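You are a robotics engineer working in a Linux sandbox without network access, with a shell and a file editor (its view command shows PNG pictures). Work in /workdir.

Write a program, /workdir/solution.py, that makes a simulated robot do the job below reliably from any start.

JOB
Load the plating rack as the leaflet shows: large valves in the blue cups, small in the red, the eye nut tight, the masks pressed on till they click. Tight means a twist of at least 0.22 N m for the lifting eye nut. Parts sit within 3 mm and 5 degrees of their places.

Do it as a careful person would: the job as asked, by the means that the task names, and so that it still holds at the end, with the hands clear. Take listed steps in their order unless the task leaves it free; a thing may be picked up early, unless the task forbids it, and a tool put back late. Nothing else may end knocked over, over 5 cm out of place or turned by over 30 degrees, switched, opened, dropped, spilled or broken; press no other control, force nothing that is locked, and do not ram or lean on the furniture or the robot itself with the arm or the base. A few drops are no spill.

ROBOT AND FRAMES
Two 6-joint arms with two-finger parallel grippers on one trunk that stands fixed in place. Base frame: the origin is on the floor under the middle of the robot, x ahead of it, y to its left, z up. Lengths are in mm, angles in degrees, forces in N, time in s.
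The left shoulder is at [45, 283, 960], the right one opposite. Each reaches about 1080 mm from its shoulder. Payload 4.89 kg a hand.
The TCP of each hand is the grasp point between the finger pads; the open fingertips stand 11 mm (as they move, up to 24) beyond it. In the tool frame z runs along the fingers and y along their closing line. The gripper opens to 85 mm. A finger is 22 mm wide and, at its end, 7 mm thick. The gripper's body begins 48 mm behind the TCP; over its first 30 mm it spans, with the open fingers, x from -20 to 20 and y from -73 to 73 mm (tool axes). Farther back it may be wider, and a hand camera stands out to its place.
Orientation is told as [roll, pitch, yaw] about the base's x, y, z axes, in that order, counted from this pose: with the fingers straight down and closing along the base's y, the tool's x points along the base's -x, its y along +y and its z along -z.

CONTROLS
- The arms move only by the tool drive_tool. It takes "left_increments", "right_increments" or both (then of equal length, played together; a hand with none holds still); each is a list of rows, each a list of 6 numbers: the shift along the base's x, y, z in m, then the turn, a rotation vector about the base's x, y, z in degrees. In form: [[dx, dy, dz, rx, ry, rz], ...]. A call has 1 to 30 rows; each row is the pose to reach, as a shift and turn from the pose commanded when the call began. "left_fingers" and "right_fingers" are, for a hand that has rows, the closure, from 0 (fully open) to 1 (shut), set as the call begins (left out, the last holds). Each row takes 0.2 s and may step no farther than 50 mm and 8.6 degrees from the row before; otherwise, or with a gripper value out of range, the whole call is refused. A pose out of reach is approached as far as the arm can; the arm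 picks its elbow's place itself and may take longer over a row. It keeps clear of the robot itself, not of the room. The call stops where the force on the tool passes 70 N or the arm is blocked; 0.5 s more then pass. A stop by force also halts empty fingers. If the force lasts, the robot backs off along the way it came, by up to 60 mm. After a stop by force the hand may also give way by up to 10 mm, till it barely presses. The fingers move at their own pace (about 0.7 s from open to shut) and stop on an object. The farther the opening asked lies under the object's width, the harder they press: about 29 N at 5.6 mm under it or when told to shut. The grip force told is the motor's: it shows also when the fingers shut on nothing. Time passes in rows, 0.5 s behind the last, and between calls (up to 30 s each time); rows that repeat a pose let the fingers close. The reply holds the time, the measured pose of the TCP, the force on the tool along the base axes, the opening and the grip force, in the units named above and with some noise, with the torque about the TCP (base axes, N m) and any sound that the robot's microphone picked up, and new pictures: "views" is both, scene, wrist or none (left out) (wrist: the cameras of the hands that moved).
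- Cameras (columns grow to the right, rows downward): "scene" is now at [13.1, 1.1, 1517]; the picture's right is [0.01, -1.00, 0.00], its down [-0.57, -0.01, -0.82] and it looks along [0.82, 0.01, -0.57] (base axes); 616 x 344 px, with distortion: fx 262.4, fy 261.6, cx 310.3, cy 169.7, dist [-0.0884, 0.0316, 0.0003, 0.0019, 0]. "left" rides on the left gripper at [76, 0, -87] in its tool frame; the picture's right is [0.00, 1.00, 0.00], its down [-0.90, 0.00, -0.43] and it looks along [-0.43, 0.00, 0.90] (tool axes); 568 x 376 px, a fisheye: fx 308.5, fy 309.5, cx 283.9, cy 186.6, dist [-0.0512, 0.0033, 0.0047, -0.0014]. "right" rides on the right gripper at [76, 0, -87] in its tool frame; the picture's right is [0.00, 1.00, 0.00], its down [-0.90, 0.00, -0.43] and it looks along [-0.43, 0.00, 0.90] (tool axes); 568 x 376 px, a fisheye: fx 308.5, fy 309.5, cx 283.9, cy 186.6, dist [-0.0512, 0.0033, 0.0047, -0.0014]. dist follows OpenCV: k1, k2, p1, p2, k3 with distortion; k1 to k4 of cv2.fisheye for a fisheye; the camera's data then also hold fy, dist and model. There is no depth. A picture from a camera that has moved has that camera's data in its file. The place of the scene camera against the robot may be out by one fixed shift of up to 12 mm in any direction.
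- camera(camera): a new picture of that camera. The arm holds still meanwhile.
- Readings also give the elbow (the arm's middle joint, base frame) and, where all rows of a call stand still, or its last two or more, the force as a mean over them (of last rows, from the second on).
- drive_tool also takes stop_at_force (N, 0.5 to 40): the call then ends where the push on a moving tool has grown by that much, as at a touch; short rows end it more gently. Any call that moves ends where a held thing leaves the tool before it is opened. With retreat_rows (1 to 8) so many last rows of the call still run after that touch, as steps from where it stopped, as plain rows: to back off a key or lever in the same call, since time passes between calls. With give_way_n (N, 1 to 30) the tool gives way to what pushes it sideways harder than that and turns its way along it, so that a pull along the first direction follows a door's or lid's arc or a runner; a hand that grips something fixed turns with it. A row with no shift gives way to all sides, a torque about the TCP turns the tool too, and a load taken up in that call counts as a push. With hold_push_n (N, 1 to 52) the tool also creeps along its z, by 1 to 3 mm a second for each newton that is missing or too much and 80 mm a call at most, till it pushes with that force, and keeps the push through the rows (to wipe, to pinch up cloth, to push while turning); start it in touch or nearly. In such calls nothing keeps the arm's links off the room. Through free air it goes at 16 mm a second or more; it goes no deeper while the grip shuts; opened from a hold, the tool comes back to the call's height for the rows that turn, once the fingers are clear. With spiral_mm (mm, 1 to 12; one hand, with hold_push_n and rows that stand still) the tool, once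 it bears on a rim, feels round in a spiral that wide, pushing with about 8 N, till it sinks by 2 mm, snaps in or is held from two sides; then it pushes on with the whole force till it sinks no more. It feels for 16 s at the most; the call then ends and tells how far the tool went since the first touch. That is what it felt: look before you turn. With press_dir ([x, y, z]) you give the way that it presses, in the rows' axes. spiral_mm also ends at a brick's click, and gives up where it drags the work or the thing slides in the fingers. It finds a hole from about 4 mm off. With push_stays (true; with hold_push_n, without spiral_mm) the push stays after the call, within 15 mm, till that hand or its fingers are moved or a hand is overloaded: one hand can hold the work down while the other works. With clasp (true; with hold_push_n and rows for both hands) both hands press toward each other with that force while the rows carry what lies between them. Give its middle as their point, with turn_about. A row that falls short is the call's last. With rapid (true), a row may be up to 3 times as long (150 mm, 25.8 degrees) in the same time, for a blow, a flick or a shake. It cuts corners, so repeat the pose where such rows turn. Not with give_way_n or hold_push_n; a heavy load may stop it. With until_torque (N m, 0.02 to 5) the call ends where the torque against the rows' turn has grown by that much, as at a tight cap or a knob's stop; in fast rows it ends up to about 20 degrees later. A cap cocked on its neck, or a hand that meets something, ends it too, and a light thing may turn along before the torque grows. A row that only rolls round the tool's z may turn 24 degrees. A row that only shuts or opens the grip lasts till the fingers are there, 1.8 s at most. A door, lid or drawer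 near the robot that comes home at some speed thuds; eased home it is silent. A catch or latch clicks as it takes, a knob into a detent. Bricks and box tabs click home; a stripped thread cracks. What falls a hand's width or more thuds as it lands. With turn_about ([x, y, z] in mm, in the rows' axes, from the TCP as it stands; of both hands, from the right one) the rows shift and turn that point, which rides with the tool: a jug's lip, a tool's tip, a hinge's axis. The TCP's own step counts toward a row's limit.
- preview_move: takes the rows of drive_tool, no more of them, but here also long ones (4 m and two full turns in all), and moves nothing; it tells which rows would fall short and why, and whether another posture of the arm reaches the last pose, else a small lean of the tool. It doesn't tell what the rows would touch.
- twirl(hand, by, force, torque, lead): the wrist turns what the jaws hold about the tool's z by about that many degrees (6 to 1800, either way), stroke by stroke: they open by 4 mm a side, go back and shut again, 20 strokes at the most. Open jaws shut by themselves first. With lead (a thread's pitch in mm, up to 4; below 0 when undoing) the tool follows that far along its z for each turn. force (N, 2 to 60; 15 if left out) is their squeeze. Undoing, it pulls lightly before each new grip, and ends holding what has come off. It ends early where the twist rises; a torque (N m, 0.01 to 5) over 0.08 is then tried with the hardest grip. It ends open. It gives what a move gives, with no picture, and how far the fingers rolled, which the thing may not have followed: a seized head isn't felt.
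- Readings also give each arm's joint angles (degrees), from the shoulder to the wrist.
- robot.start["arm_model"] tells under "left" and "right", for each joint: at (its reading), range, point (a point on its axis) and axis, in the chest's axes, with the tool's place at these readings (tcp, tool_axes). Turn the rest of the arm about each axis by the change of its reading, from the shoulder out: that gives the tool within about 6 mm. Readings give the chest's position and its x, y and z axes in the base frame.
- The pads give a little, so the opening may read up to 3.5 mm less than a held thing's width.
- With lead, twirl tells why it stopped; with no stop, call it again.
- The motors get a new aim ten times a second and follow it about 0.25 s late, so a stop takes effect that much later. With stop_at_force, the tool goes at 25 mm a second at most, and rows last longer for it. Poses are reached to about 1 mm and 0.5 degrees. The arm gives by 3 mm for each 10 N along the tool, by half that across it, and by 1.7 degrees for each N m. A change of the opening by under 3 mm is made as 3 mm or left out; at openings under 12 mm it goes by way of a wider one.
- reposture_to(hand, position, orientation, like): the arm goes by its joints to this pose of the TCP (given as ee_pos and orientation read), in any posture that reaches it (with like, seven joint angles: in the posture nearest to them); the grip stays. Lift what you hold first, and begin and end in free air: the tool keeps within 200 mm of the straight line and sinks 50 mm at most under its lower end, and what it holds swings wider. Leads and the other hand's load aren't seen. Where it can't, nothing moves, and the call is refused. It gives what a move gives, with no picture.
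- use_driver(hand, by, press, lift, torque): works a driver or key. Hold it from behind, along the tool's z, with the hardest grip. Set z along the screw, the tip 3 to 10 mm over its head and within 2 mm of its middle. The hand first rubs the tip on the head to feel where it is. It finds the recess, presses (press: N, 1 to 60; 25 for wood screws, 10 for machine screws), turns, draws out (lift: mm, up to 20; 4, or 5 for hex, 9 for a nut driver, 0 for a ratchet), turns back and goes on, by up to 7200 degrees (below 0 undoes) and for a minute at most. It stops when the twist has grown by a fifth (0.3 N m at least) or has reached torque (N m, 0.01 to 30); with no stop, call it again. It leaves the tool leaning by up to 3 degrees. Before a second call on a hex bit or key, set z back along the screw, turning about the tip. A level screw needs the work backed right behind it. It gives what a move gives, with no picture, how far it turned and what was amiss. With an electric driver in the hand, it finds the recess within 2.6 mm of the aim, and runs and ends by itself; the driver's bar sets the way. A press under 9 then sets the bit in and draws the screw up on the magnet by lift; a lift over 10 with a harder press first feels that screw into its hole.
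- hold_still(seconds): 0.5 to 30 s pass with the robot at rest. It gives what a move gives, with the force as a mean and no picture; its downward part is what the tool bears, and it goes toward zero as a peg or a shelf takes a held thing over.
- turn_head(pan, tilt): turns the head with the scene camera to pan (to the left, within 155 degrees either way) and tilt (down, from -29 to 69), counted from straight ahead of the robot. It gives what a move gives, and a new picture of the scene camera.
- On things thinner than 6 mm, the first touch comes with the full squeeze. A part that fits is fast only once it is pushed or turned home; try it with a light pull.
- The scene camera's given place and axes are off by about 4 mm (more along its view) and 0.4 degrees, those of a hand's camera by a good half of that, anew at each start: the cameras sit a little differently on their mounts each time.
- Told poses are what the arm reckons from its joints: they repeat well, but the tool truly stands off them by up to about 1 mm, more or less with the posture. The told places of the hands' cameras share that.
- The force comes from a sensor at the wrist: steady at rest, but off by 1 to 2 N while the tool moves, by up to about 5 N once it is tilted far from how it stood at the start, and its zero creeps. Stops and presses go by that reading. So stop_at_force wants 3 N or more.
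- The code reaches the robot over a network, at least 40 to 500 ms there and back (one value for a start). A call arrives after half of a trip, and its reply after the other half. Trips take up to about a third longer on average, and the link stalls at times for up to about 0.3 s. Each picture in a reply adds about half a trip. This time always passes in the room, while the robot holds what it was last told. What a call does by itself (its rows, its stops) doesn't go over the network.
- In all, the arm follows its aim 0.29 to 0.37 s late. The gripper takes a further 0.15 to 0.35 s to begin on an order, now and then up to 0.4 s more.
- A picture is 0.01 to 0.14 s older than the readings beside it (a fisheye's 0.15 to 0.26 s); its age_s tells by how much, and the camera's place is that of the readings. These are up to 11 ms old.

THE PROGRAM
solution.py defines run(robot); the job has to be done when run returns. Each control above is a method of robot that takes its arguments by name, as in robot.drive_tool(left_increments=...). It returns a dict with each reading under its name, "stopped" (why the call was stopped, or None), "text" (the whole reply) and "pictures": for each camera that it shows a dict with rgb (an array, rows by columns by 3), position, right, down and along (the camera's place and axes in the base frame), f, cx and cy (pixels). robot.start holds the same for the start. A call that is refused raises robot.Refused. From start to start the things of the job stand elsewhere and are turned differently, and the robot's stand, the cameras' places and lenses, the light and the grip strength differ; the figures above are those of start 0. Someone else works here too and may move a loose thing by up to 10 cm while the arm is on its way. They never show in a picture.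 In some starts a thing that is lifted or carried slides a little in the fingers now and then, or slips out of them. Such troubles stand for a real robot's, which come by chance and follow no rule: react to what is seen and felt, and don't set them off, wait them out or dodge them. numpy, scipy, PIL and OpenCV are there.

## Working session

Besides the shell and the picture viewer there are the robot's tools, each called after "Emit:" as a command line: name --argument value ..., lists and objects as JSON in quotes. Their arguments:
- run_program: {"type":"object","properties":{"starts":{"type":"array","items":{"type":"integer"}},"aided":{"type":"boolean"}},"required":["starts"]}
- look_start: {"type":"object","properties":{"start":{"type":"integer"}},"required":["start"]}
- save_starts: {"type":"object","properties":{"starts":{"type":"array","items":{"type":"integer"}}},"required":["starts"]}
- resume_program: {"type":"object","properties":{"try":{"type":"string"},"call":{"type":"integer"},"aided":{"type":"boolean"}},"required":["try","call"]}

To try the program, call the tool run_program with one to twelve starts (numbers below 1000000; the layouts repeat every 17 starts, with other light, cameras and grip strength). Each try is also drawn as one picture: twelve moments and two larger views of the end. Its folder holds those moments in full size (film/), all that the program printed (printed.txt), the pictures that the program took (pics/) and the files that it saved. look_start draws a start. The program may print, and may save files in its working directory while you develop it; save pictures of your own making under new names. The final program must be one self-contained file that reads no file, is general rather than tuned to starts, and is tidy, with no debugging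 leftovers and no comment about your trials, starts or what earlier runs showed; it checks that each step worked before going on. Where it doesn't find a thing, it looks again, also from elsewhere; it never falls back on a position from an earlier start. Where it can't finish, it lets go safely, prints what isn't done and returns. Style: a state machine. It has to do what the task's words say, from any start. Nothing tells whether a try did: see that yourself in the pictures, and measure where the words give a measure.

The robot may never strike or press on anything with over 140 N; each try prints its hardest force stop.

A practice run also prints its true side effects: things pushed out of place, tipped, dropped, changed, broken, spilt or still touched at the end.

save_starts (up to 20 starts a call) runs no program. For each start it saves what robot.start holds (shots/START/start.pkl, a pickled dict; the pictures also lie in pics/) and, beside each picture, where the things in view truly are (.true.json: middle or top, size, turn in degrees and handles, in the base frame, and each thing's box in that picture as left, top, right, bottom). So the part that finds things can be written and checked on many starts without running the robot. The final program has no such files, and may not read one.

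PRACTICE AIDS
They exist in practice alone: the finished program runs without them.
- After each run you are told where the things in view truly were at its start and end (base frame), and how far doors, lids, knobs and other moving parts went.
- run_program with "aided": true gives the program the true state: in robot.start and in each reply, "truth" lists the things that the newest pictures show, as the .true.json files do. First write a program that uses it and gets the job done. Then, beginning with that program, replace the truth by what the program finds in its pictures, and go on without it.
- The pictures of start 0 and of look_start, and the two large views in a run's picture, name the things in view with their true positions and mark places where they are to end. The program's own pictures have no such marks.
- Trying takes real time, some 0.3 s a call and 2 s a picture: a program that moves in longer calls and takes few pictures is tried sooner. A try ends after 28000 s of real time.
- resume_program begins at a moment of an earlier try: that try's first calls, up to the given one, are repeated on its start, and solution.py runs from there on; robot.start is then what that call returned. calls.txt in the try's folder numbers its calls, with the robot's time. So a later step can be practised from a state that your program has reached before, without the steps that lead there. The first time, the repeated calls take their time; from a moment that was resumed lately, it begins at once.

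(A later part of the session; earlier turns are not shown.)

```bash
cd /workdir && ls -la . src dev runs && cat src/00_head.py src/10_view.py
```

```text
.:
total 48
drwxr-xr-x  8 agent agent 4096 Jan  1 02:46 .
drwxr-xr-x 22 root  root  4096 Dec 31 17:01 ..
drwxr-xr-x  2 agent agent 4096 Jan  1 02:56 dev
drwxr-xr-x  2 agent agent 4096 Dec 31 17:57 pics
drwxr-xr-x 13 agent agent 4096 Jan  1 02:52 runs
drwxr-xr-x 19 agent agent 4096 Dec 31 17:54 shots
-rw-r--r--  1 agent agent 4725 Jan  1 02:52 solution.py
drwxr-xr-x  2 agent agent 4096 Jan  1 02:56 src
drwxr-xr-x  3 agent agent 4096 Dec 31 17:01 start0
-rw-r--r--  1 agent agent  663 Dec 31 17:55 tab.py

dev:
total 60
drwxr-xr-x 2 agent agent 4096 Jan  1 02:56 .
drwxr-xr-x 8 agent agent 4096 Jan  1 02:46 ..
-rw-r--r-- 1 agent agent 2500 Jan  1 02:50 base.py
-rw-r--r-- 1 agent agent 2213 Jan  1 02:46 cal1.py
-rw-r--r-- 1 agent agent  728 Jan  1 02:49 cal2.py
-rw-r--r-- 1 agent agent 2269 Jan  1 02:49 cal3.py
-rw-r--r-- 1 agent agent 3545 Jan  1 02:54 cal4.py
-rw-r--r-- 1 agent agent 2186 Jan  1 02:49 calib.py
-rw-r--r-- 1 agent agent 1427 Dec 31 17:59 geo.py
-rw-r--r-- 1 agent agent 1194 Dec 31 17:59 k.py
-rw-r--r-- 1 agent agent 1938 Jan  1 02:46 lib.py
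-rw-r--r-- 1 agent agent  499 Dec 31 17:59 m1.py
-rw-r--r-- 1 agent agent  286 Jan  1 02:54 m12.pk
-rw-r--r-- 1 agent agent  779 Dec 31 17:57 show.py
-rw-r--r-- 1 agent agent  967 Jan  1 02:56 t1.py

runs:
total 52
drwxr-xr-x 13 agent agent 4096 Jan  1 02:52 .
drwxr-xr-x  8 agent agent 4096 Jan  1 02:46 ..
drwxr-xr-x  3 agent agent 4096 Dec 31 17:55 002_start1
drwxr-xr-x  4 agent agent 4096 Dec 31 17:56 003_start0
drwxr-xr-x  4 agent agent 4096 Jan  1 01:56 004_start0
drwxr-xr-x  4 agent agent 4096 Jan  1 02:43 005_start1
drwxr-xr-x  4 agent agent 4096 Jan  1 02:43 005_start12
drwxr-xr-x  4 agent agent 4096 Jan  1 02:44 005_start2
drwxr-xr-x  4 agent agent 4096 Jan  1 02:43 005_start3
drwxr-xr-x  4 agent agent 4096 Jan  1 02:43 005_start5
drwxr-xr-x  4 agent agent 4096 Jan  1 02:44 005_start8
drwxr-xr-x  4 agent agent 4096 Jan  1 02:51 006_start12
drwxr-xr-x  4 agent agent 4096 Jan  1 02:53 007_start12

src:
total 36
drwxr-xr-x 2 agent agent  4096 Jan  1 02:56 .
drwxr-xr-x 8 agent agent  4096 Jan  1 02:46 ..
-rw-r--r-- 1 agent agent   195 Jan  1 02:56 00_head.py
-rw-r--r-- 1 agent agent 11198 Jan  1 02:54 10_view.py
-rw-r--r-- 1 agent agent 10218 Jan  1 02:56 20_parts.py
import math
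from dataclasses import dataclass
from typing import Callable

import cv2
import numpy as np
from scipy.ndimage import gaussian_filter1d
from scipy.spatial.transform import Rotation

# ---------------------------------------------------------------- geometry

UP = np.array([0.0, 0.0, 1.0])
FINGERS_DOWN = np.diag([-1.0, 1.0, -1.0])


def turn(rotvec_deg):
    return Rotation.from_rotvec(np.radians(rotvec_deg)).as_matrix()


def rotvec(matrix):
    return np.degrees(Rotation.from_matrix(matrix).as_rotvec())


def unit(v):
    return v / (np.linalg.norm(v, axis=-1, keepdims=True) + 1e-12)


def heading(deg):
    return np.array([math.cos(math.radians(deg)), math.sin(math.radians(deg)), 0.0])


def bearing(v):
    return math.degrees(math.atan2(v[1], v[0]))


def wrap(deg, period=360.0):
    return (deg + period / 2) % period - period / 2


def flat_distance(a, b):
    return math.hypot(a[0] - b[0], a[1] - b[1])


def at_height(p, z):
    return np.array([p[0], p[1], z], float)


def attitude(yaw, tilt=0.0):
    """Tool axes with level jaws and the fingers leaning by tilt towards yaw."""
    return turn(yaw * UP) @ turn([0.0, -tilt, 0.0]) @ FINGERS_DOWN


class Pose:
    """A rigid placement: point p and axes R (columns)."""

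    def __init__(self, p, R=None):
        self.p = np.array(p, float)
        self.R = np.eye(3) if R is None else R

    def __matmul__(self, other):
        return Pose(self.place(other.p), self.R @ other.R)

    def place(self, local):
        return np.asarray(local, float) @ self.R.T + self.p

    def inverse(self):
        return Pose(-self.R.T @ self.p, self.R.T)

    def moved(self, step):
        """Shifted by step[:3] and turned about its own origin by step[3:], in base axes."""
        return Pose(self.p + step[:3], turn(step[3:]) @ self.R)

    def raised(self, dz):
        return Pose(self.p + dz * UP, self.R)

    @property
    def yaw(self):
        return bearing(self.R[:, 0])

    @property
    def lean(self):
        return math.degrees(math.acos(min(1.0, max(-1.0, self.R[2, 2]))))


# ---------------------------------------------------------------- pictures

RED = (1.0, -1.0, 0.0)
BLUE = (0.0, -1.0, 1.0)
GREEN = (-1.0, 1.0, 0.0)
YELLOW = (0.6, 0.4, -1.0)
BRIGHT = (0.33, 0.34, 0.33)
DARK = (-0.33, -0.34, -0.33)


class View:
    """A fisheye picture of a hand camera; mount corrects the camera's told place."""

    def __init__(self, picture, mount, tool=None):
        self.rgb = np.asarray(picture["rgb"], np.float32)
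        self.focal = np.array([picture["f"], picture["fy"]])
        self.centre = np.array([picture["cx"], picture["cy"]])
        self.dist = np.asarray(picture["dist"], float)
        axes = np.array([picture["right"], picture["down"], picture["along"]], float).T
        self.told = Pose(picture["position"], Rotation.from_matrix(axes).as_matrix())
        self.tool = tool
        self.set_mount(mount)

    def set_mount(self, mount):
        self.camera = self.told @ Pose(mount[:3], turn(mount[3:]))

    def stretch(self, angle):
        q, k = angle * angle, self.dist
        return 1 + q * (k[0] + q * (k[1] + q * (k[2] + q * k[3])))

    def project(self, points):
        c = (points - self.camera.p) @ self.camera.R
        off_axis = np.hypot(c[..., 0], c[..., 1]) + 1e-9
        angle = np.arctan2(off_axis, c[..., 2])
        return self.centre + self.focal * c[..., :2] * (angle * self.stretch(angle) / off_axis)[..., None]

    def on_plane(self, pixels, z):
        """Where the rays through these pixels meet the level plane at z."""
        xy = (np.asarray(pixels, float) - self.centre) / self.focal
        radius = np.linalg.norm(xy, axis=-1) + 1e-9
        angle = radius
        for _ in range(8):
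            angle = radius / self.stretch(angle)
        rays = np.concatenate([xy * (np.sin(angle) / radius)[..., None], np.cos(angle)[..., None]], -1)
        rays = rays @ self.camera.R.T
        return self.camera.p + rays * ((z - self.camera.p[2]) / rays[..., 2])[..., None]

    def shows(self, pixels, margin=4):
        size = np.array(self.rgb.shape[1::-1])
        return np.all((pixels > margin) & (pixels < size - 1 - margin), -1)

    def sample(self, pixels):
        grid = np.asarray(pixels, np.float32)
        return cv2.remap(self.rgb, grid[..., 0], grid[..., 1], cv2.INTER_LINEAR,
                         borderMode=cv2.BORDER_REPLICATE)


# ---------------------------------------------------------------- outlines

class Edges:
    """Points on a part's outline, each with its tangent, the way out of the part, and the
    colour in which the part exceeds its background there (zero where either may)."""

    def __init__(self, points, along, out, colour):
        self.points, self.along, self.out = points, along, out
        self.colour = np.broadcast_to(np.zeros(3) if colour is None else colour, points.shape)

    @staticmethod
    def join(pieces):
        return Edges(*(np.concatenate([getattr(piece, name) for piece in pieces])
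                       for name in ("points", "along", "out", "colour")))

    def only(self, keep):
        return Edges(self.points[keep], self.along[keep], self.out[keep], self.colour[keep])


def rim(eye, centre, radius, colour, wall=None, bore=False, count=32):
    """A level circle. With wall True or False, only where its wall does or doesn't face the eye."""
    angles = (np.arange(count) + 0.5) * 2 * np.pi / count
    radial = np.stack([np.cos(angles), np.sin(angles), np.zeros(count)], 1)
    edges = Edges(np.asarray(centre) + radius * radial, np.cross(UP, radial),
                  -radial if bore else radial, colour)
    if wall is None:
        return edges
    return edges.only((np.sum(edges.out * (eye - edges.points), 1) > 0) == wall)


def flanks(eye, centre, radius, height, colour, count=8):
    """The two straight sides of an upright cylinder, as the eye sees them."""
    towards = at_height(eye - np.asarray(centre), 0.0)
    spread = math.degrees(math.acos(min(1.0, radius / (np.linalg.norm(towards) + 1e-9))))
    out = np.repeat([heading(bearing(towards) + side * spread) for side in (1, -1)], count, 0)
    rise = np.tile((np.arange(count) + 0.5) * height / count, 2)[:, None] * UP
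    edges = Edges(np.asarray(centre) + radius * out + rise, np.tile(UP, (2 * count, 1)), out, colour)
    return edges.only(np.full(2 * count, spread > 30))


def cylinder(eye, centre, radius, height, colour, bore=False, count=32):
    """The two ends of the silhouette of an upright cylinder, or of a shallow bore."""
    top = np.asarray(centre) + height * UP
    return Edges.join([rim(eye, top, radius, colour, bool(eye[2] < top[2]), bore, count),
                       rim(eye, centre, radius, colour, bool(eye[2] > centre[2]), bore, count)])


def wire(eye, points, along, radius, colour):
    """The two sides of a round wire through the points."""
    out = unit(np.cross(along, eye - points))
    return Edges.join([Edges(points + side * radius * out, along, side * out, colour) for side in (1, -1)])


def behind(eye, points, centre, radius, height):
    """Which points an upright cylinder hides from the eye."""
    sight = eye - points
    rise = np.where(np.abs(sight[:, 2]) < 1e-6, 1e-6, sight[:, 2])
    ends = np.clip((centre[2] + np.array([[0.0], [height]]) - points[:, 2]) / rise, 0, 1)
    offset = np.asarray(centre[:2]) - points[:, :2]
    nearest = np.sum(offset * sight[:, :2], 1) / (np.sum(sight[:, :2] ** 2, 1) + 1e-9)
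    nearest = np.clip(nearest, ends.min(0), ends.max(0))
    passes = np.linalg.norm(nearest[:, None] * sight[:, :2] - offset, axis=1) < radius
    return passes & (ends.max(0) > ends.min(0))


# ---------------------------------------------------------------- fitting outlines to pictures

class Match:
    """The edges of a picture that lie nearest to an outline, within reach pixels of it."""

    STEP = 0.5

    def __init__(self, view, outline, pose, reach):
        edges = outline(pose.inverse().place(view.camera.p))
        edges = edges.only(view.shows(view.project(pose.place(edges.points))))
        self.view, self.points = view, edges.points
        pixels = view.project(pose.place(edges.points))
        along = unit(view.project(pose.place(edges.points + 0.1 * edges.along)) - pixels)
        out = view.project(pose.place(edges.points + 0.1 * edges.out)) - pixels
        normal = along[:, ::-1] * [1, -1]
        self.normal = normal * np.sign(np.sum(normal * out, 1, keepdims=True))
        self.pixels, self.strength = pixels, np.zeros(len(pixels))
        if len(pixels):
            self.search(edges.colour, along, reach)

    def search(self, colour, along, reach):
        steps = np.arange(-reach - 2, reach + 2.01, self.STEP)
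        line = self.pixels[:, None] + steps[None, :, None] * self.normal[:, None]
        profile = sum(self.view.sample(line + side * along[:, None]) for side in (-1, 0, 1)) / 3
        slope = -gaussian_filter1d(profile, 1.3, axis=1, order=1) / self.STEP
        drop = np.where(colour.any(1)[:, None], np.einsum("nsc,nc->ns", slope, colour),
                        np.linalg.norm(slope, axis=2) / math.sqrt(3))
        peak = (drop[:, 1:-1] >= drop[:, :-2]) & (drop[:, 1:-1] > drop[:, 2:])
        nearness = np.exp(-0.5 * (steps[1:-1] / reach) ** 2) * (np.abs(steps[1:-1]) <= reach)
        merit = np.maximum(drop[:, 1:-1], 0) * peak * nearness
        rows, best = np.arange(len(drop)), merit.argmax(1) + 1
        before, top, after = (drop[rows, best + k] for k in (-1, 0, 1))
        fine = np.clip(0.5 * (before - after) / np.minimum(before - 2 * top + after, -1e-6), -0.5, 0.5)
        self.pixels = self.pixels + (steps[best] + fine * self.STEP)[:, None] * self.normal
        self.strength = np.where(merit.max(1) > 0, top, 0.0)

    @property
    def weight(self):
        return np.clip((self.strength - 1.5) / 4.5, 0, 1)

    def misfit(self, pose):
        return np.sum((self.view.project(pose.place(self.points)) - self.pixels) * self.normal, 1)


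def solve(residuals, weights, start, spread, tolerance):
    """Robust Gauss-Newton; each unknown is drawn to zero within its spread (0: it stays)."""
    free = np.flatnonzero(spread)
    x = np.array(start, float)
    prior = np.diag((0.5 / np.asarray(spread, float)[free]) ** 2)
    for _ in range(3):
        r = residuals(x)
        slopes = np.stack([(residuals(x + 0.01 * np.eye(len(x))[k]) - r) / 0.01 for k in free], 1)
        weighted = slopes.T * (weights / (1 + (r / tolerance) ** 2) ** 2)
        x[free] -= np.linalg.solve(weighted @ slopes + prior, weighted @ r + prior @ x[free])
    return x


def agreement(matches, pose):
    """The share of an outline that lies on edges of the pictures."""
    good = np.concatenate([m.weight * np.exp(-(m.misfit(pose) / 0.9) ** 2) for m in matches])
    return good.sum() / max(len(good), 20)


def fit(views, outline, pose, spread, reaches=(5, 3, 2, 2)):
    """Moves a pose till its outline lies on the pictures' edges; gives the pose and its agreement."""
    step, matches = np.zeros(6), []
    for reach in reaches:
        matches = [Match(view, outline, pose.moved(step), reach) for view in views]
        step = solve(lambda x: np.concatenate([m.misfit(pose.moved(x)) for m in matches]),
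                     np.concatenate([m.weight for m in matches]), step, spread, reach / 2)
    return pose.moved(step), agreement(matches, pose.moved(step))
```

```bash
cd /workdir && cat src/20_parts.py && cat dev/lib.py dev/base.py dev/t1.py
```

```text
# ---------------------------------------------------------------- the parts (mm, origin under the middle)

ORIGIN = np.zeros(3)
CUP_CIRCLE = 60.0
FOOT_RADIUS, FOOT_TOP, CUP_DEPTH, POST_TOP = 85.0, 12.0, 6.0, 117.0
SLEEVE_LENGTH, VALVE_LENGTH, HUB_LENGTH, MASK_LENGTH = 58.0, 104.0, 34.0, 23.0
STEM_RADIUS = 3.3
SPIDER_SEAT = FOOT_TOP + SLEEVE_LENGTH
NUT_SEAT = SPIDER_SEAT + HUB_LENGTH
STEM_TOP = FOOT_TOP + VALVE_LENGTH


def cup_centre(cup):
    """Cups are numbered round the foot; the even ones are blue."""
    return CUP_CIRCLE * heading(45 * cup) + FOOT_TOP * UP


def foot_outline(eye, filled=()):
    pieces = [rim(eye, FOOT_TOP * UP, FOOT_RADIUS, GREEN, False, count=96)]
    for cup in range(8):
        colour, outer = (BLUE, 22.0) if cup % 2 == 0 else (RED, 18.0)
        pieces.append(cylinder(eye, cup_centre(cup), outer, CUP_DEPTH, colour))
        if cup not in filled:
            pieces.append(cylinder(eye, cup_centre(cup), outer - 3.25, CUP_DEPTH, colour, bore=True))
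    edges = Edges.join(pieces)
    return edges.only(~behind(eye, edges.points, ORIGIN, 7, POST_TOP))


def post_outline(eye):
    return flanks(eye, 20 * UP, 4.85, 80, None, 20)


def sleeve_outline(eye):
    top = SLEEVE_LENGTH * UP
    return Edges.join([rim(eye, top, 10.8, None), rim(eye, top, 5.5, BRIGHT, False, True, 24),
                       flanks(eye, ORIGIN, 10.8, SLEEVE_LENGTH, None), rim(eye, ORIGIN, 10.8, None, True)])


def valve_outline(radius):
    def outline(eye):
        head = cylinder(eye, ORIGIN, radius, 1.3, None, count=48)
        return Edges.join([head.only(~behind(eye, head.points, ORIGIN, STEM_RADIUS + 1, VALVE_LENGTH)),
                           flanks(eye, 24 * UP, STEM_RADIUS, 70, None, 12)])
    return outline


def spider_outline(eye):
    pieces = []
    for arm in range(8):
        way = heading(45 * arm)
        ring = cylinder(eye, CUP_CIRCLE * way, 9.3, 5.5, None, count=20)
        pieces.append(ring.only(ring.out @ way > -0.7))
        for out in (heading(45 * arm + 90), heading(45 * arm - 90)):
            points = np.linspace(24, 46, 4)[:, None] * way + 3.2 * out
            points = points + 5.3 * UP * ((eye - points) @ out < 0)[:, None]
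            pieces.append(Edges(points, np.tile(way, (4, 1)), np.tile(out, (4, 1)), None))
    star = Edges.join(pieces)
    return Edges.join([star.only(~behind(eye, star.points, ORIGIN, 13, HUB_LENGTH)),
                       rim(eye, HUB_LENGTH * UP, 12, None, count=24), flanks(eye, 12 * UP, 12, 20, None, 4)])


def nut_outline(eye):
    """The eye's ring stands in the y-z plane."""
    angles = np.radians(np.arange(-30, 211, 12))
    radial = np.stack([0 * angles, np.cos(angles), np.sin(angles)], 1)
    ring = wire(eye, 31 * UP + 13.8 * radial, np.cross([1, 0, 0], radial), 3.5, YELLOW)
    return Edges.join([ring, flanks(eye, ORIGIN, 11.3, 10, YELLOW, 4), rim(eye, ORIGIN, 11.3, YELLOW, True)])


def mask_outline(eye):
    return Edges.join([cylinder(eye, ORIGIN, 6.45, 20.7, YELLOW, count=24), flanks(eye, ORIGIN, 6.45, 20, YELLOW, 6)])


# ---------------------------------------------------------------- where parts may be in a picture

BENCH_AREA = np.array([[540.0, -640.0], [1200.0, 640.0]])
CELL = 1.5


def flatten(view, z):
    """The picture as a map of the level plane at z, and which of its cells are in sight."""
    x, y = np.meshgrid(*(np.arange(low, high, CELL) for low, high in BENCH_AREA.T), indexing="ij")
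    pixels = view.project(np.stack([x, y, np.full_like(x, z)], -1))
    return view.sample(pixels), view.shows(pixels)


def channel(image, colour):
    return image @ np.array(colour, np.float32)


def peaks(score, count, floor, apart=9):
    """The cells of a map's highest local maxima."""
    cells = np.argwhere((score >= cv2.dilate(score, np.ones((apart, apart), np.uint8))) & (score > floor))
    return [tuple(cell) for cell in cells[np.argsort(-score[tuple(cells.T)])[:count]]]


def cell_pose(cell, z, yaw=0.0):
    return Pose(at_height(BENCH_AREA[0] + CELL * np.array(cell), z), turn(yaw * UP))


def stencil(radius):
    steps = CELL * np.arange(-int(radius / CELL), int(radius / CELL) + 1)
    return np.stack(np.meshgrid(steps, steps, indexing="ij"), -1)


def correlate(image, pattern):
    pattern = cv2.GaussianBlur(pattern.astype(np.float32), (0, 0), 0.8)
    half = len(pattern) // 2
    padded = cv2.copyMakeBorder(image, half, half, half, half, cv2.BORDER_REPLICATE)
    return cv2.matchTemplate(padded, pattern, cv2.TM_CCOEFF_NORMED)


def turned_guesses(image, seen, pattern, yaws, z, floor):
    scores = np.array([correlate(image, pattern(yaw)) for yaw in yaws])
    return [cell_pose(cell, z, yaws[scores[(slice(None), *cell)].argmax()])
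            for cell in peaks(scores.max(0) * seen, 3, floor, 31)]


def guess_foot(view, bench):
    def pattern(yaw):
        rings = np.zeros(stencil(84).shape)
        for cup in range(8):
            distance = np.linalg.norm(stencil(84) - CUP_CIRCLE * heading(yaw + 45 * cup)[:2], axis=-1)
            rings[..., cup % 2] += np.abs(distance - (16.5 if cup % 2 else 20.5)) < 2.5
        return rings

    image, seen = flatten(view, bench + FOOT_TOP + CUP_DEPTH / 2)
    colours = np.clip(np.dstack([channel(image, BLUE), channel(image, RED)]), -10, 60)
    return turned_guesses(colours, seen, pattern, np.arange(0, 90, 7.5), bench, 0.15)


def guess_spider(view, bench):
    def pattern(yaw):
        grid, star = stencil(74), 0
        for arm in range(8):
            along, across = (grid @ heading(yaw + 45 * arm + side)[:2] for side in (0, 90))
            eye = np.abs(np.hypot(along - CUP_CIRCLE, across) - 7) < 2.8
            star = star | eye | ((along > 0) & (along < 53) & (np.abs(across) < 3.7))
        return star

    image, seen = flatten(view, bench + 4)
    return turned_guesses(channel(image, GREEN), seen, pattern, np.arange(0, 45, 5.0), bench, 0.25)


def guess_sleeve(view, bench):
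    distance = np.linalg.norm(stencil(12), axis=-1)
    pattern = np.where(distance < 5, 0.0, np.where(distance < 11, 1.0, 0.7))
    image, seen = flatten(view, bench + SLEEVE_LENGTH)
    grey = channel(image, BRIGHT)
    contrast = cv2.blur(grey, (15, 15)) - cv2.blur(grey, (3, 3))
    return [cell_pose(cell, bench) for cell in peaks(correlate(grey, pattern) * seen * (contrast > 12), 10, 0.45)]


def guess_valves(radius):
    def guess(view, bench):
        image, seen = flatten(view, bench + 4)
        grey = np.log(channel(image, BRIGHT) + 15)
        slope = np.dstack([cv2.Sobel(grey, -1, 0, 1), cv2.Sobel(grey, -1, 1, 0)])
        score = np.zeros(grey.shape, np.float32)
        for angle in range(0, 360, 15):
            way, side = heading(angle)[:2], heading(angle + 90)[:2]
            edge = np.clip(np.abs(channel(slope, way)) - np.abs(channel(slope, side)), 0, 0.5) * seen
            score += np.roll(edge, -np.rint(radius / CELL * way).astype(int), (0, 1)) / 12
        return [cell_pose(cell, bench + 3) for cell in peaks(score, 14, 0.3, 15)]
    return guess


def yellow_pixels(view):
    red, green, blue = np.moveaxis(cv2.GaussianBlur(view.rgb, (0, 0), 0.7), -1, 0)
    return ((green - blue > 0.36 * (green + blue) + 6) & (red > green) & (green > 0.55 * red)).astype(np.uint8)


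def guess_masks(view, bench):
    depth = cv2.distanceTransform(yellow_pixels(view), cv2.DIST_L2, 5)
    middles = [view.on_plane(cell[::-1], bench + 6 + MASK_LENGTH / 2)
               for cell in peaks(cv2.GaussianBlur(depth, (0, 0), 2), 30, 1.5, 7)]
    return [Pose(at_height(middle, bench + 6)) for middle in middles]


def guess_nut(view, bench):
    closed = cv2.morphologyEx(yellow_pixels(view), cv2.MORPH_CLOSE, np.ones((5, 5), np.uint8))
    _, _, boxes, centres = cv2.connectedComponentsWithStats(closed)
    guesses = []
    for box, centre in zip(boxes[1:], centres[1:]):
        middle = view.on_plane(centre, bench + 23)
        area = box[cv2.CC_STAT_AREA] * (np.linalg.norm(middle - view.camera.p) / view.focal[0]) ** 2
        if 330 < area < 2500:
            guesses += [Pose(at_height(middle, bench), turn(yaw * UP)) for yaw in range(0, 180, 30)]
    return guesses


@dataclass(frozen=True)
class Kind:
    name: str
    outline: Callable
    guess: Callable
    height: float
    radius: float
    grip_height: float      # of the TCP over the part's underside
    grip_width: float
    period: float = 0.0     # the turn that leaves it alike; 0 if it is round
    rise: float = 0.0       # how far over the bench it may stand


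FOOT = Kind("foot", foot_outline, guess_foot, POST_TOP, FOOT_RADIUS, 88, 10, period=90)
SLEEVE = Kind("sleeve", sleeve_outline, guess_sleeve, SLEEVE_LENGTH, 11, 61, 22)
LARGE_VALVE = Kind("large valve", valve_outline(18), guess_valves(18), VALVE_LENGTH, 18, 101, 7, rise=12)
SMALL_VALVE = Kind("small valve", valve_outline(14), guess_valves(14), VALVE_LENGTH, 14, 101, 7, rise=12)
SPIDER = Kind("spider", spider_outline, guess_spider, HUB_LENGTH, 69.5, 35, 24, period=45)
NUT = Kind("eye nut", nut_outline, guess_nut, 48.5, 17.5, 43, 7, period=180)
MASK = Kind("mask", mask_outline, guess_masks, MASK_LENGTH, 6.5, 31, 13, rise=12)


def standing_spread(kind, views):
    """How freely a standing part is fitted: its height can be told only from two views."""
    return [9, 9, 5 if kind.rise and len(views) > 1 else 0, 0, 0, 20 if kind.period else 0]


def find(kind, views, bench, least=0.5):
    """The standing parts of a kind that the views agree on, the clearest first."""
    found = []
    for guess in [guess for view in views for guess in kind.guess(view, bench)]:
        on_bench = np.all((BENCH_AREA[0] < guess.p[:2]) & (guess.p[:2] < BENCH_AREA[1]))
        if on_bench and not any(score > 0.7 and flat_distance(pose.p, guess.p) < 6 for score, pose in found):
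            pose, score = fit(views, kind.outline, guess, standing_spread(kind, views), (7, 4, 3, 2))
            if score > least and -4 < pose.p[2] - bench < kind.rise + 4:
                found.append((score, pose))
    distinct = []
    for score, pose in sorted(found, key=lambda item: -item[0]):
        if all(flat_distance(pose.p, other.p) > 1.6 * kind.radius for other in distinct):
            pose.score = score
            distinct.append(pose)
    return distinct

import glob,pickle,json,sys
for _f in sorted(glob.glob('/workdir/src/[0-3]*.py')): exec(compile(open(_f).read(),_f,'exec'))
np.set_printoptions(precision=2,suppress=True,linewidth=200)
CAM_IN_TOOL=Pose([76,0,-87],np.array([[0,1,0],[-0.9035,0,-0.4286],[-0.4286,0,0.9035]]).T)
def lv(f,mount=np.zeros(6)):
    if f.endswith('.pkl'):
        d=pickle.load(open(f,'rb')); v=View(d['pic'],mount); v.truth=d.get('truth'); v.read=d['read']
    else:
        p=json.load(open(f[:-4]+'.json')); p['rgb']=cv2.imread(f)[:,:,::-1]; v=View(p,mount)
    v.tool=v.told@CAM_IN_TOOL.inverse(); v.name=f
    return v
def draw(v,items,crop=None,sc=4,pad=15):
    """items: list of (outline,pose)"""
    pts=[];ms=[]
    for o,p in items:
        m=Match(v,o,p,2); ms.append((m,v.project(p.place(m.points)),m.misfit(p)))
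    allp=np.concatenate([m[1] for m in ms]) if ms else np.zeros((0,2))
    H,W=v.rgb.shape[:2]
    if crop is None and len(allp):
        x0,y0=np.maximum(allp.min(0)-pad,0).astype(int); x1,y1=np.minimum(allp.max(0)+pad,[W,H]).astype(int)
    else: x0,y0,x1,y1=crop or (0,0,W,H)
    im=cv2.resize(np.clip(v.rgb[y0:y1,x0:x1],0,255).astype(np.uint8),None,fx=sc,fy=sc,interpolation=cv2.INTER_CUBIC)[:,:,::-1].copy()
    for m,px,r in ms:
        for q,w,e in zip(px,m.weight,r):
            c=(0,255,0) if w>.5 and abs(e)<.7 else (255,0,255)
            cv2.circle(im,tuple(int(round(a*16)) for a in (q-[x0,y0]+.5)*sc-.5),16,c,-1,cv2.LINE_AA,4)
    return im[::-1,::-1].copy()
def sheet(ims,out='/workdir/pics/a.png',width=1800):
    rows=[[]];w=0
    for i in ims:
        if w+i.shape[1]>width and rows[-1]: rows.append([]);w=0
        rows[-1].append(i);w+=i.shape[1]
    R=[]
    for r in rows:
        H=max(i.shape[0] for i in r); x=np.hstack([cv2.copyMakeBorder(i,0,H-i.shape[0],0,2,0) for i in r]); R.append(x)
    W=max(x.shape[1] for x in R)
    cv2.imwrite(out,np.vstack([cv2.copyMakeBorder(x,0,2,0,W-x.shape[1],0) for x in R]))
import numpy as np, cv2, pickle, json, time
from scipy.spatial.transform import Rotation as Rot
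def rpy(r,p,y): return Rot.from_euler('xyz',[r,p,y],degrees=True).as_matrix()
def log(*a): print(*a,file=open('log.txt','a'))
class Abort(Exception): pass
class Bot:
    def __init__(s,robot,calls=200,wall=900):
        s.r=robot; s.last=robot.start; s.n=0; s.calls=calls; s.t_end=time.time()+wall
        s.aim={h:(s.pos(h),s.rot(h)) for h in('left','right')}
    def call(s,name,**kw):
        s.calls-=1
        if s.calls<0 or time.time()>s.t_end: raise Abort('budget')
        r=getattr(s.r,name)(**kw)
        if 'left_ee_pos' in r: s.last=r
        return r
    def pos(s,h): return np.array(s.last[h+'_ee_pos'],float)
    def rot(s,h): return rpy(*s.last[h+'_orientation'])
    def sync(s,h): s.aim[h]=(s.pos(h),s.rot(h))
    def go(s,h,p=None,o=None,fingers=None,step=45,dstep=8,hold=1,allow=False,**kw):
        p0,R0=s.aim[h]
        p=p0 if p is None else np.array(p,float)
        R=R0 if o is None else rpy(*o) if np.ndim(o)==1 else o
        d=p-p0; rv=np.degrees(Rot.from_matrix(R@R0.T).as_rotvec())
        n=max(1,int(np.ceil(max(np.linalg.norm(d)/step,np.linalg.norm(rv)/dstep)-1e-9)))
        n=min(n,30-hold)
        rows=[[float(v) for v in np.r_[d*k/n/1000,rv*k/n]] for k in range(1,n+1)]
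        a={h+'_increments':rows+[rows[-1]]*hold}
        if fingers is not None: a[h+'_fingers']=fingers
        s.call('drive_tool',**a,**kw)
        s.aim[h]=(p,R)
        s.say(h)
        if s.last['stopped'] or 'hold_push_n' in kw: s.sync(h)
        if s.last['stopped'] and not(allow or 'stop_at_force' in kw or 'until_torque' in kw): raise Abort(s.last['stopped'])
        if np.linalg.norm(s.pos(h)-p)>5: s.sync(h)
        return s.last
    def say(s,h):
        l=s.last
        snd=[x for x in l['text'].split('\n') if 'sound' in x or 'heard' in x]
        log(h[0],'t',l['clock'],l[h+'_ee_pos'],l[h+'_orientation'],'F',l[h+'_force'],'T',l[h+'_ft_torque'],'gap',l[h+'_finger_gap'],l[h+'_grip_force'],'el',l[h+'_joint angles'][3],'j6',l[h+'_joint angles'][6],(l['stopped'] or '')[:90],*snd)
    def pic(s,c,name=None):
        r=s.call('camera',camera=c)
        p=r['pictures'][c]
        pickle.dump({'pic':p,'truth':r.get('truth'),'read':{k:v for k,v in s.last.items() if k not in('pictures',)}},open(f'{name or s.n}.pkl','wb')); s.n+=1
        return p
def run(robot):
    t=time.time()
    try: main(robot)
    except Abort as e: print('ABORT',e)
    print('wall',time.time()-t)
exec(open('/workdir/dev/lib.py').read())
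import time
def truth(s,name):
    o={}
    for c in ['scene','left','right']:
        for t in json.load(open(f'shots/{s%17}/pics/000_{c}.true.json'))['things']:
            if name in t['name']: o[tuple(t['centre'][:2])]=t
    return list(o)
for kind,names,tn in [(FOOT,'L1 L4','foot'),(SLEEVE,'R1 R2','sleeve'),(SPIDER,'R1 R2','spider'),(NUT,'R1 R2','zzz'),(MASK,'R1 R2','mask'),(LARGE_VALVE,'L1 L3','intake'),(SMALL_VALVE,'L1 L3','exhaust')]:
    print('==',kind.name)
    for s in [1,2,3,5,8,12]:
        views=[lv(f'runs/005_start{s}/{n}.pkl') for n in names.split()]
        t=time.time(); F=find(kind,views,740,0.3); T=truth(s,tn)
        def d(p):
            e=min([flat_distance(p.p,q) for q in T]+[999]); return f'e{e:.0f}' if e<12 else f'({p.p[0]:.0f},{p.p[1]:.0f})'
        print(s,f'{time.time()-t:.1f}s',' '.join(f'{d(p)}:{p.score:.2f}'+(f'/z{p.p[2]:.0f}' if kind.rise else f'/y{p.yaw:.0f}') for p in F[:10]))
```

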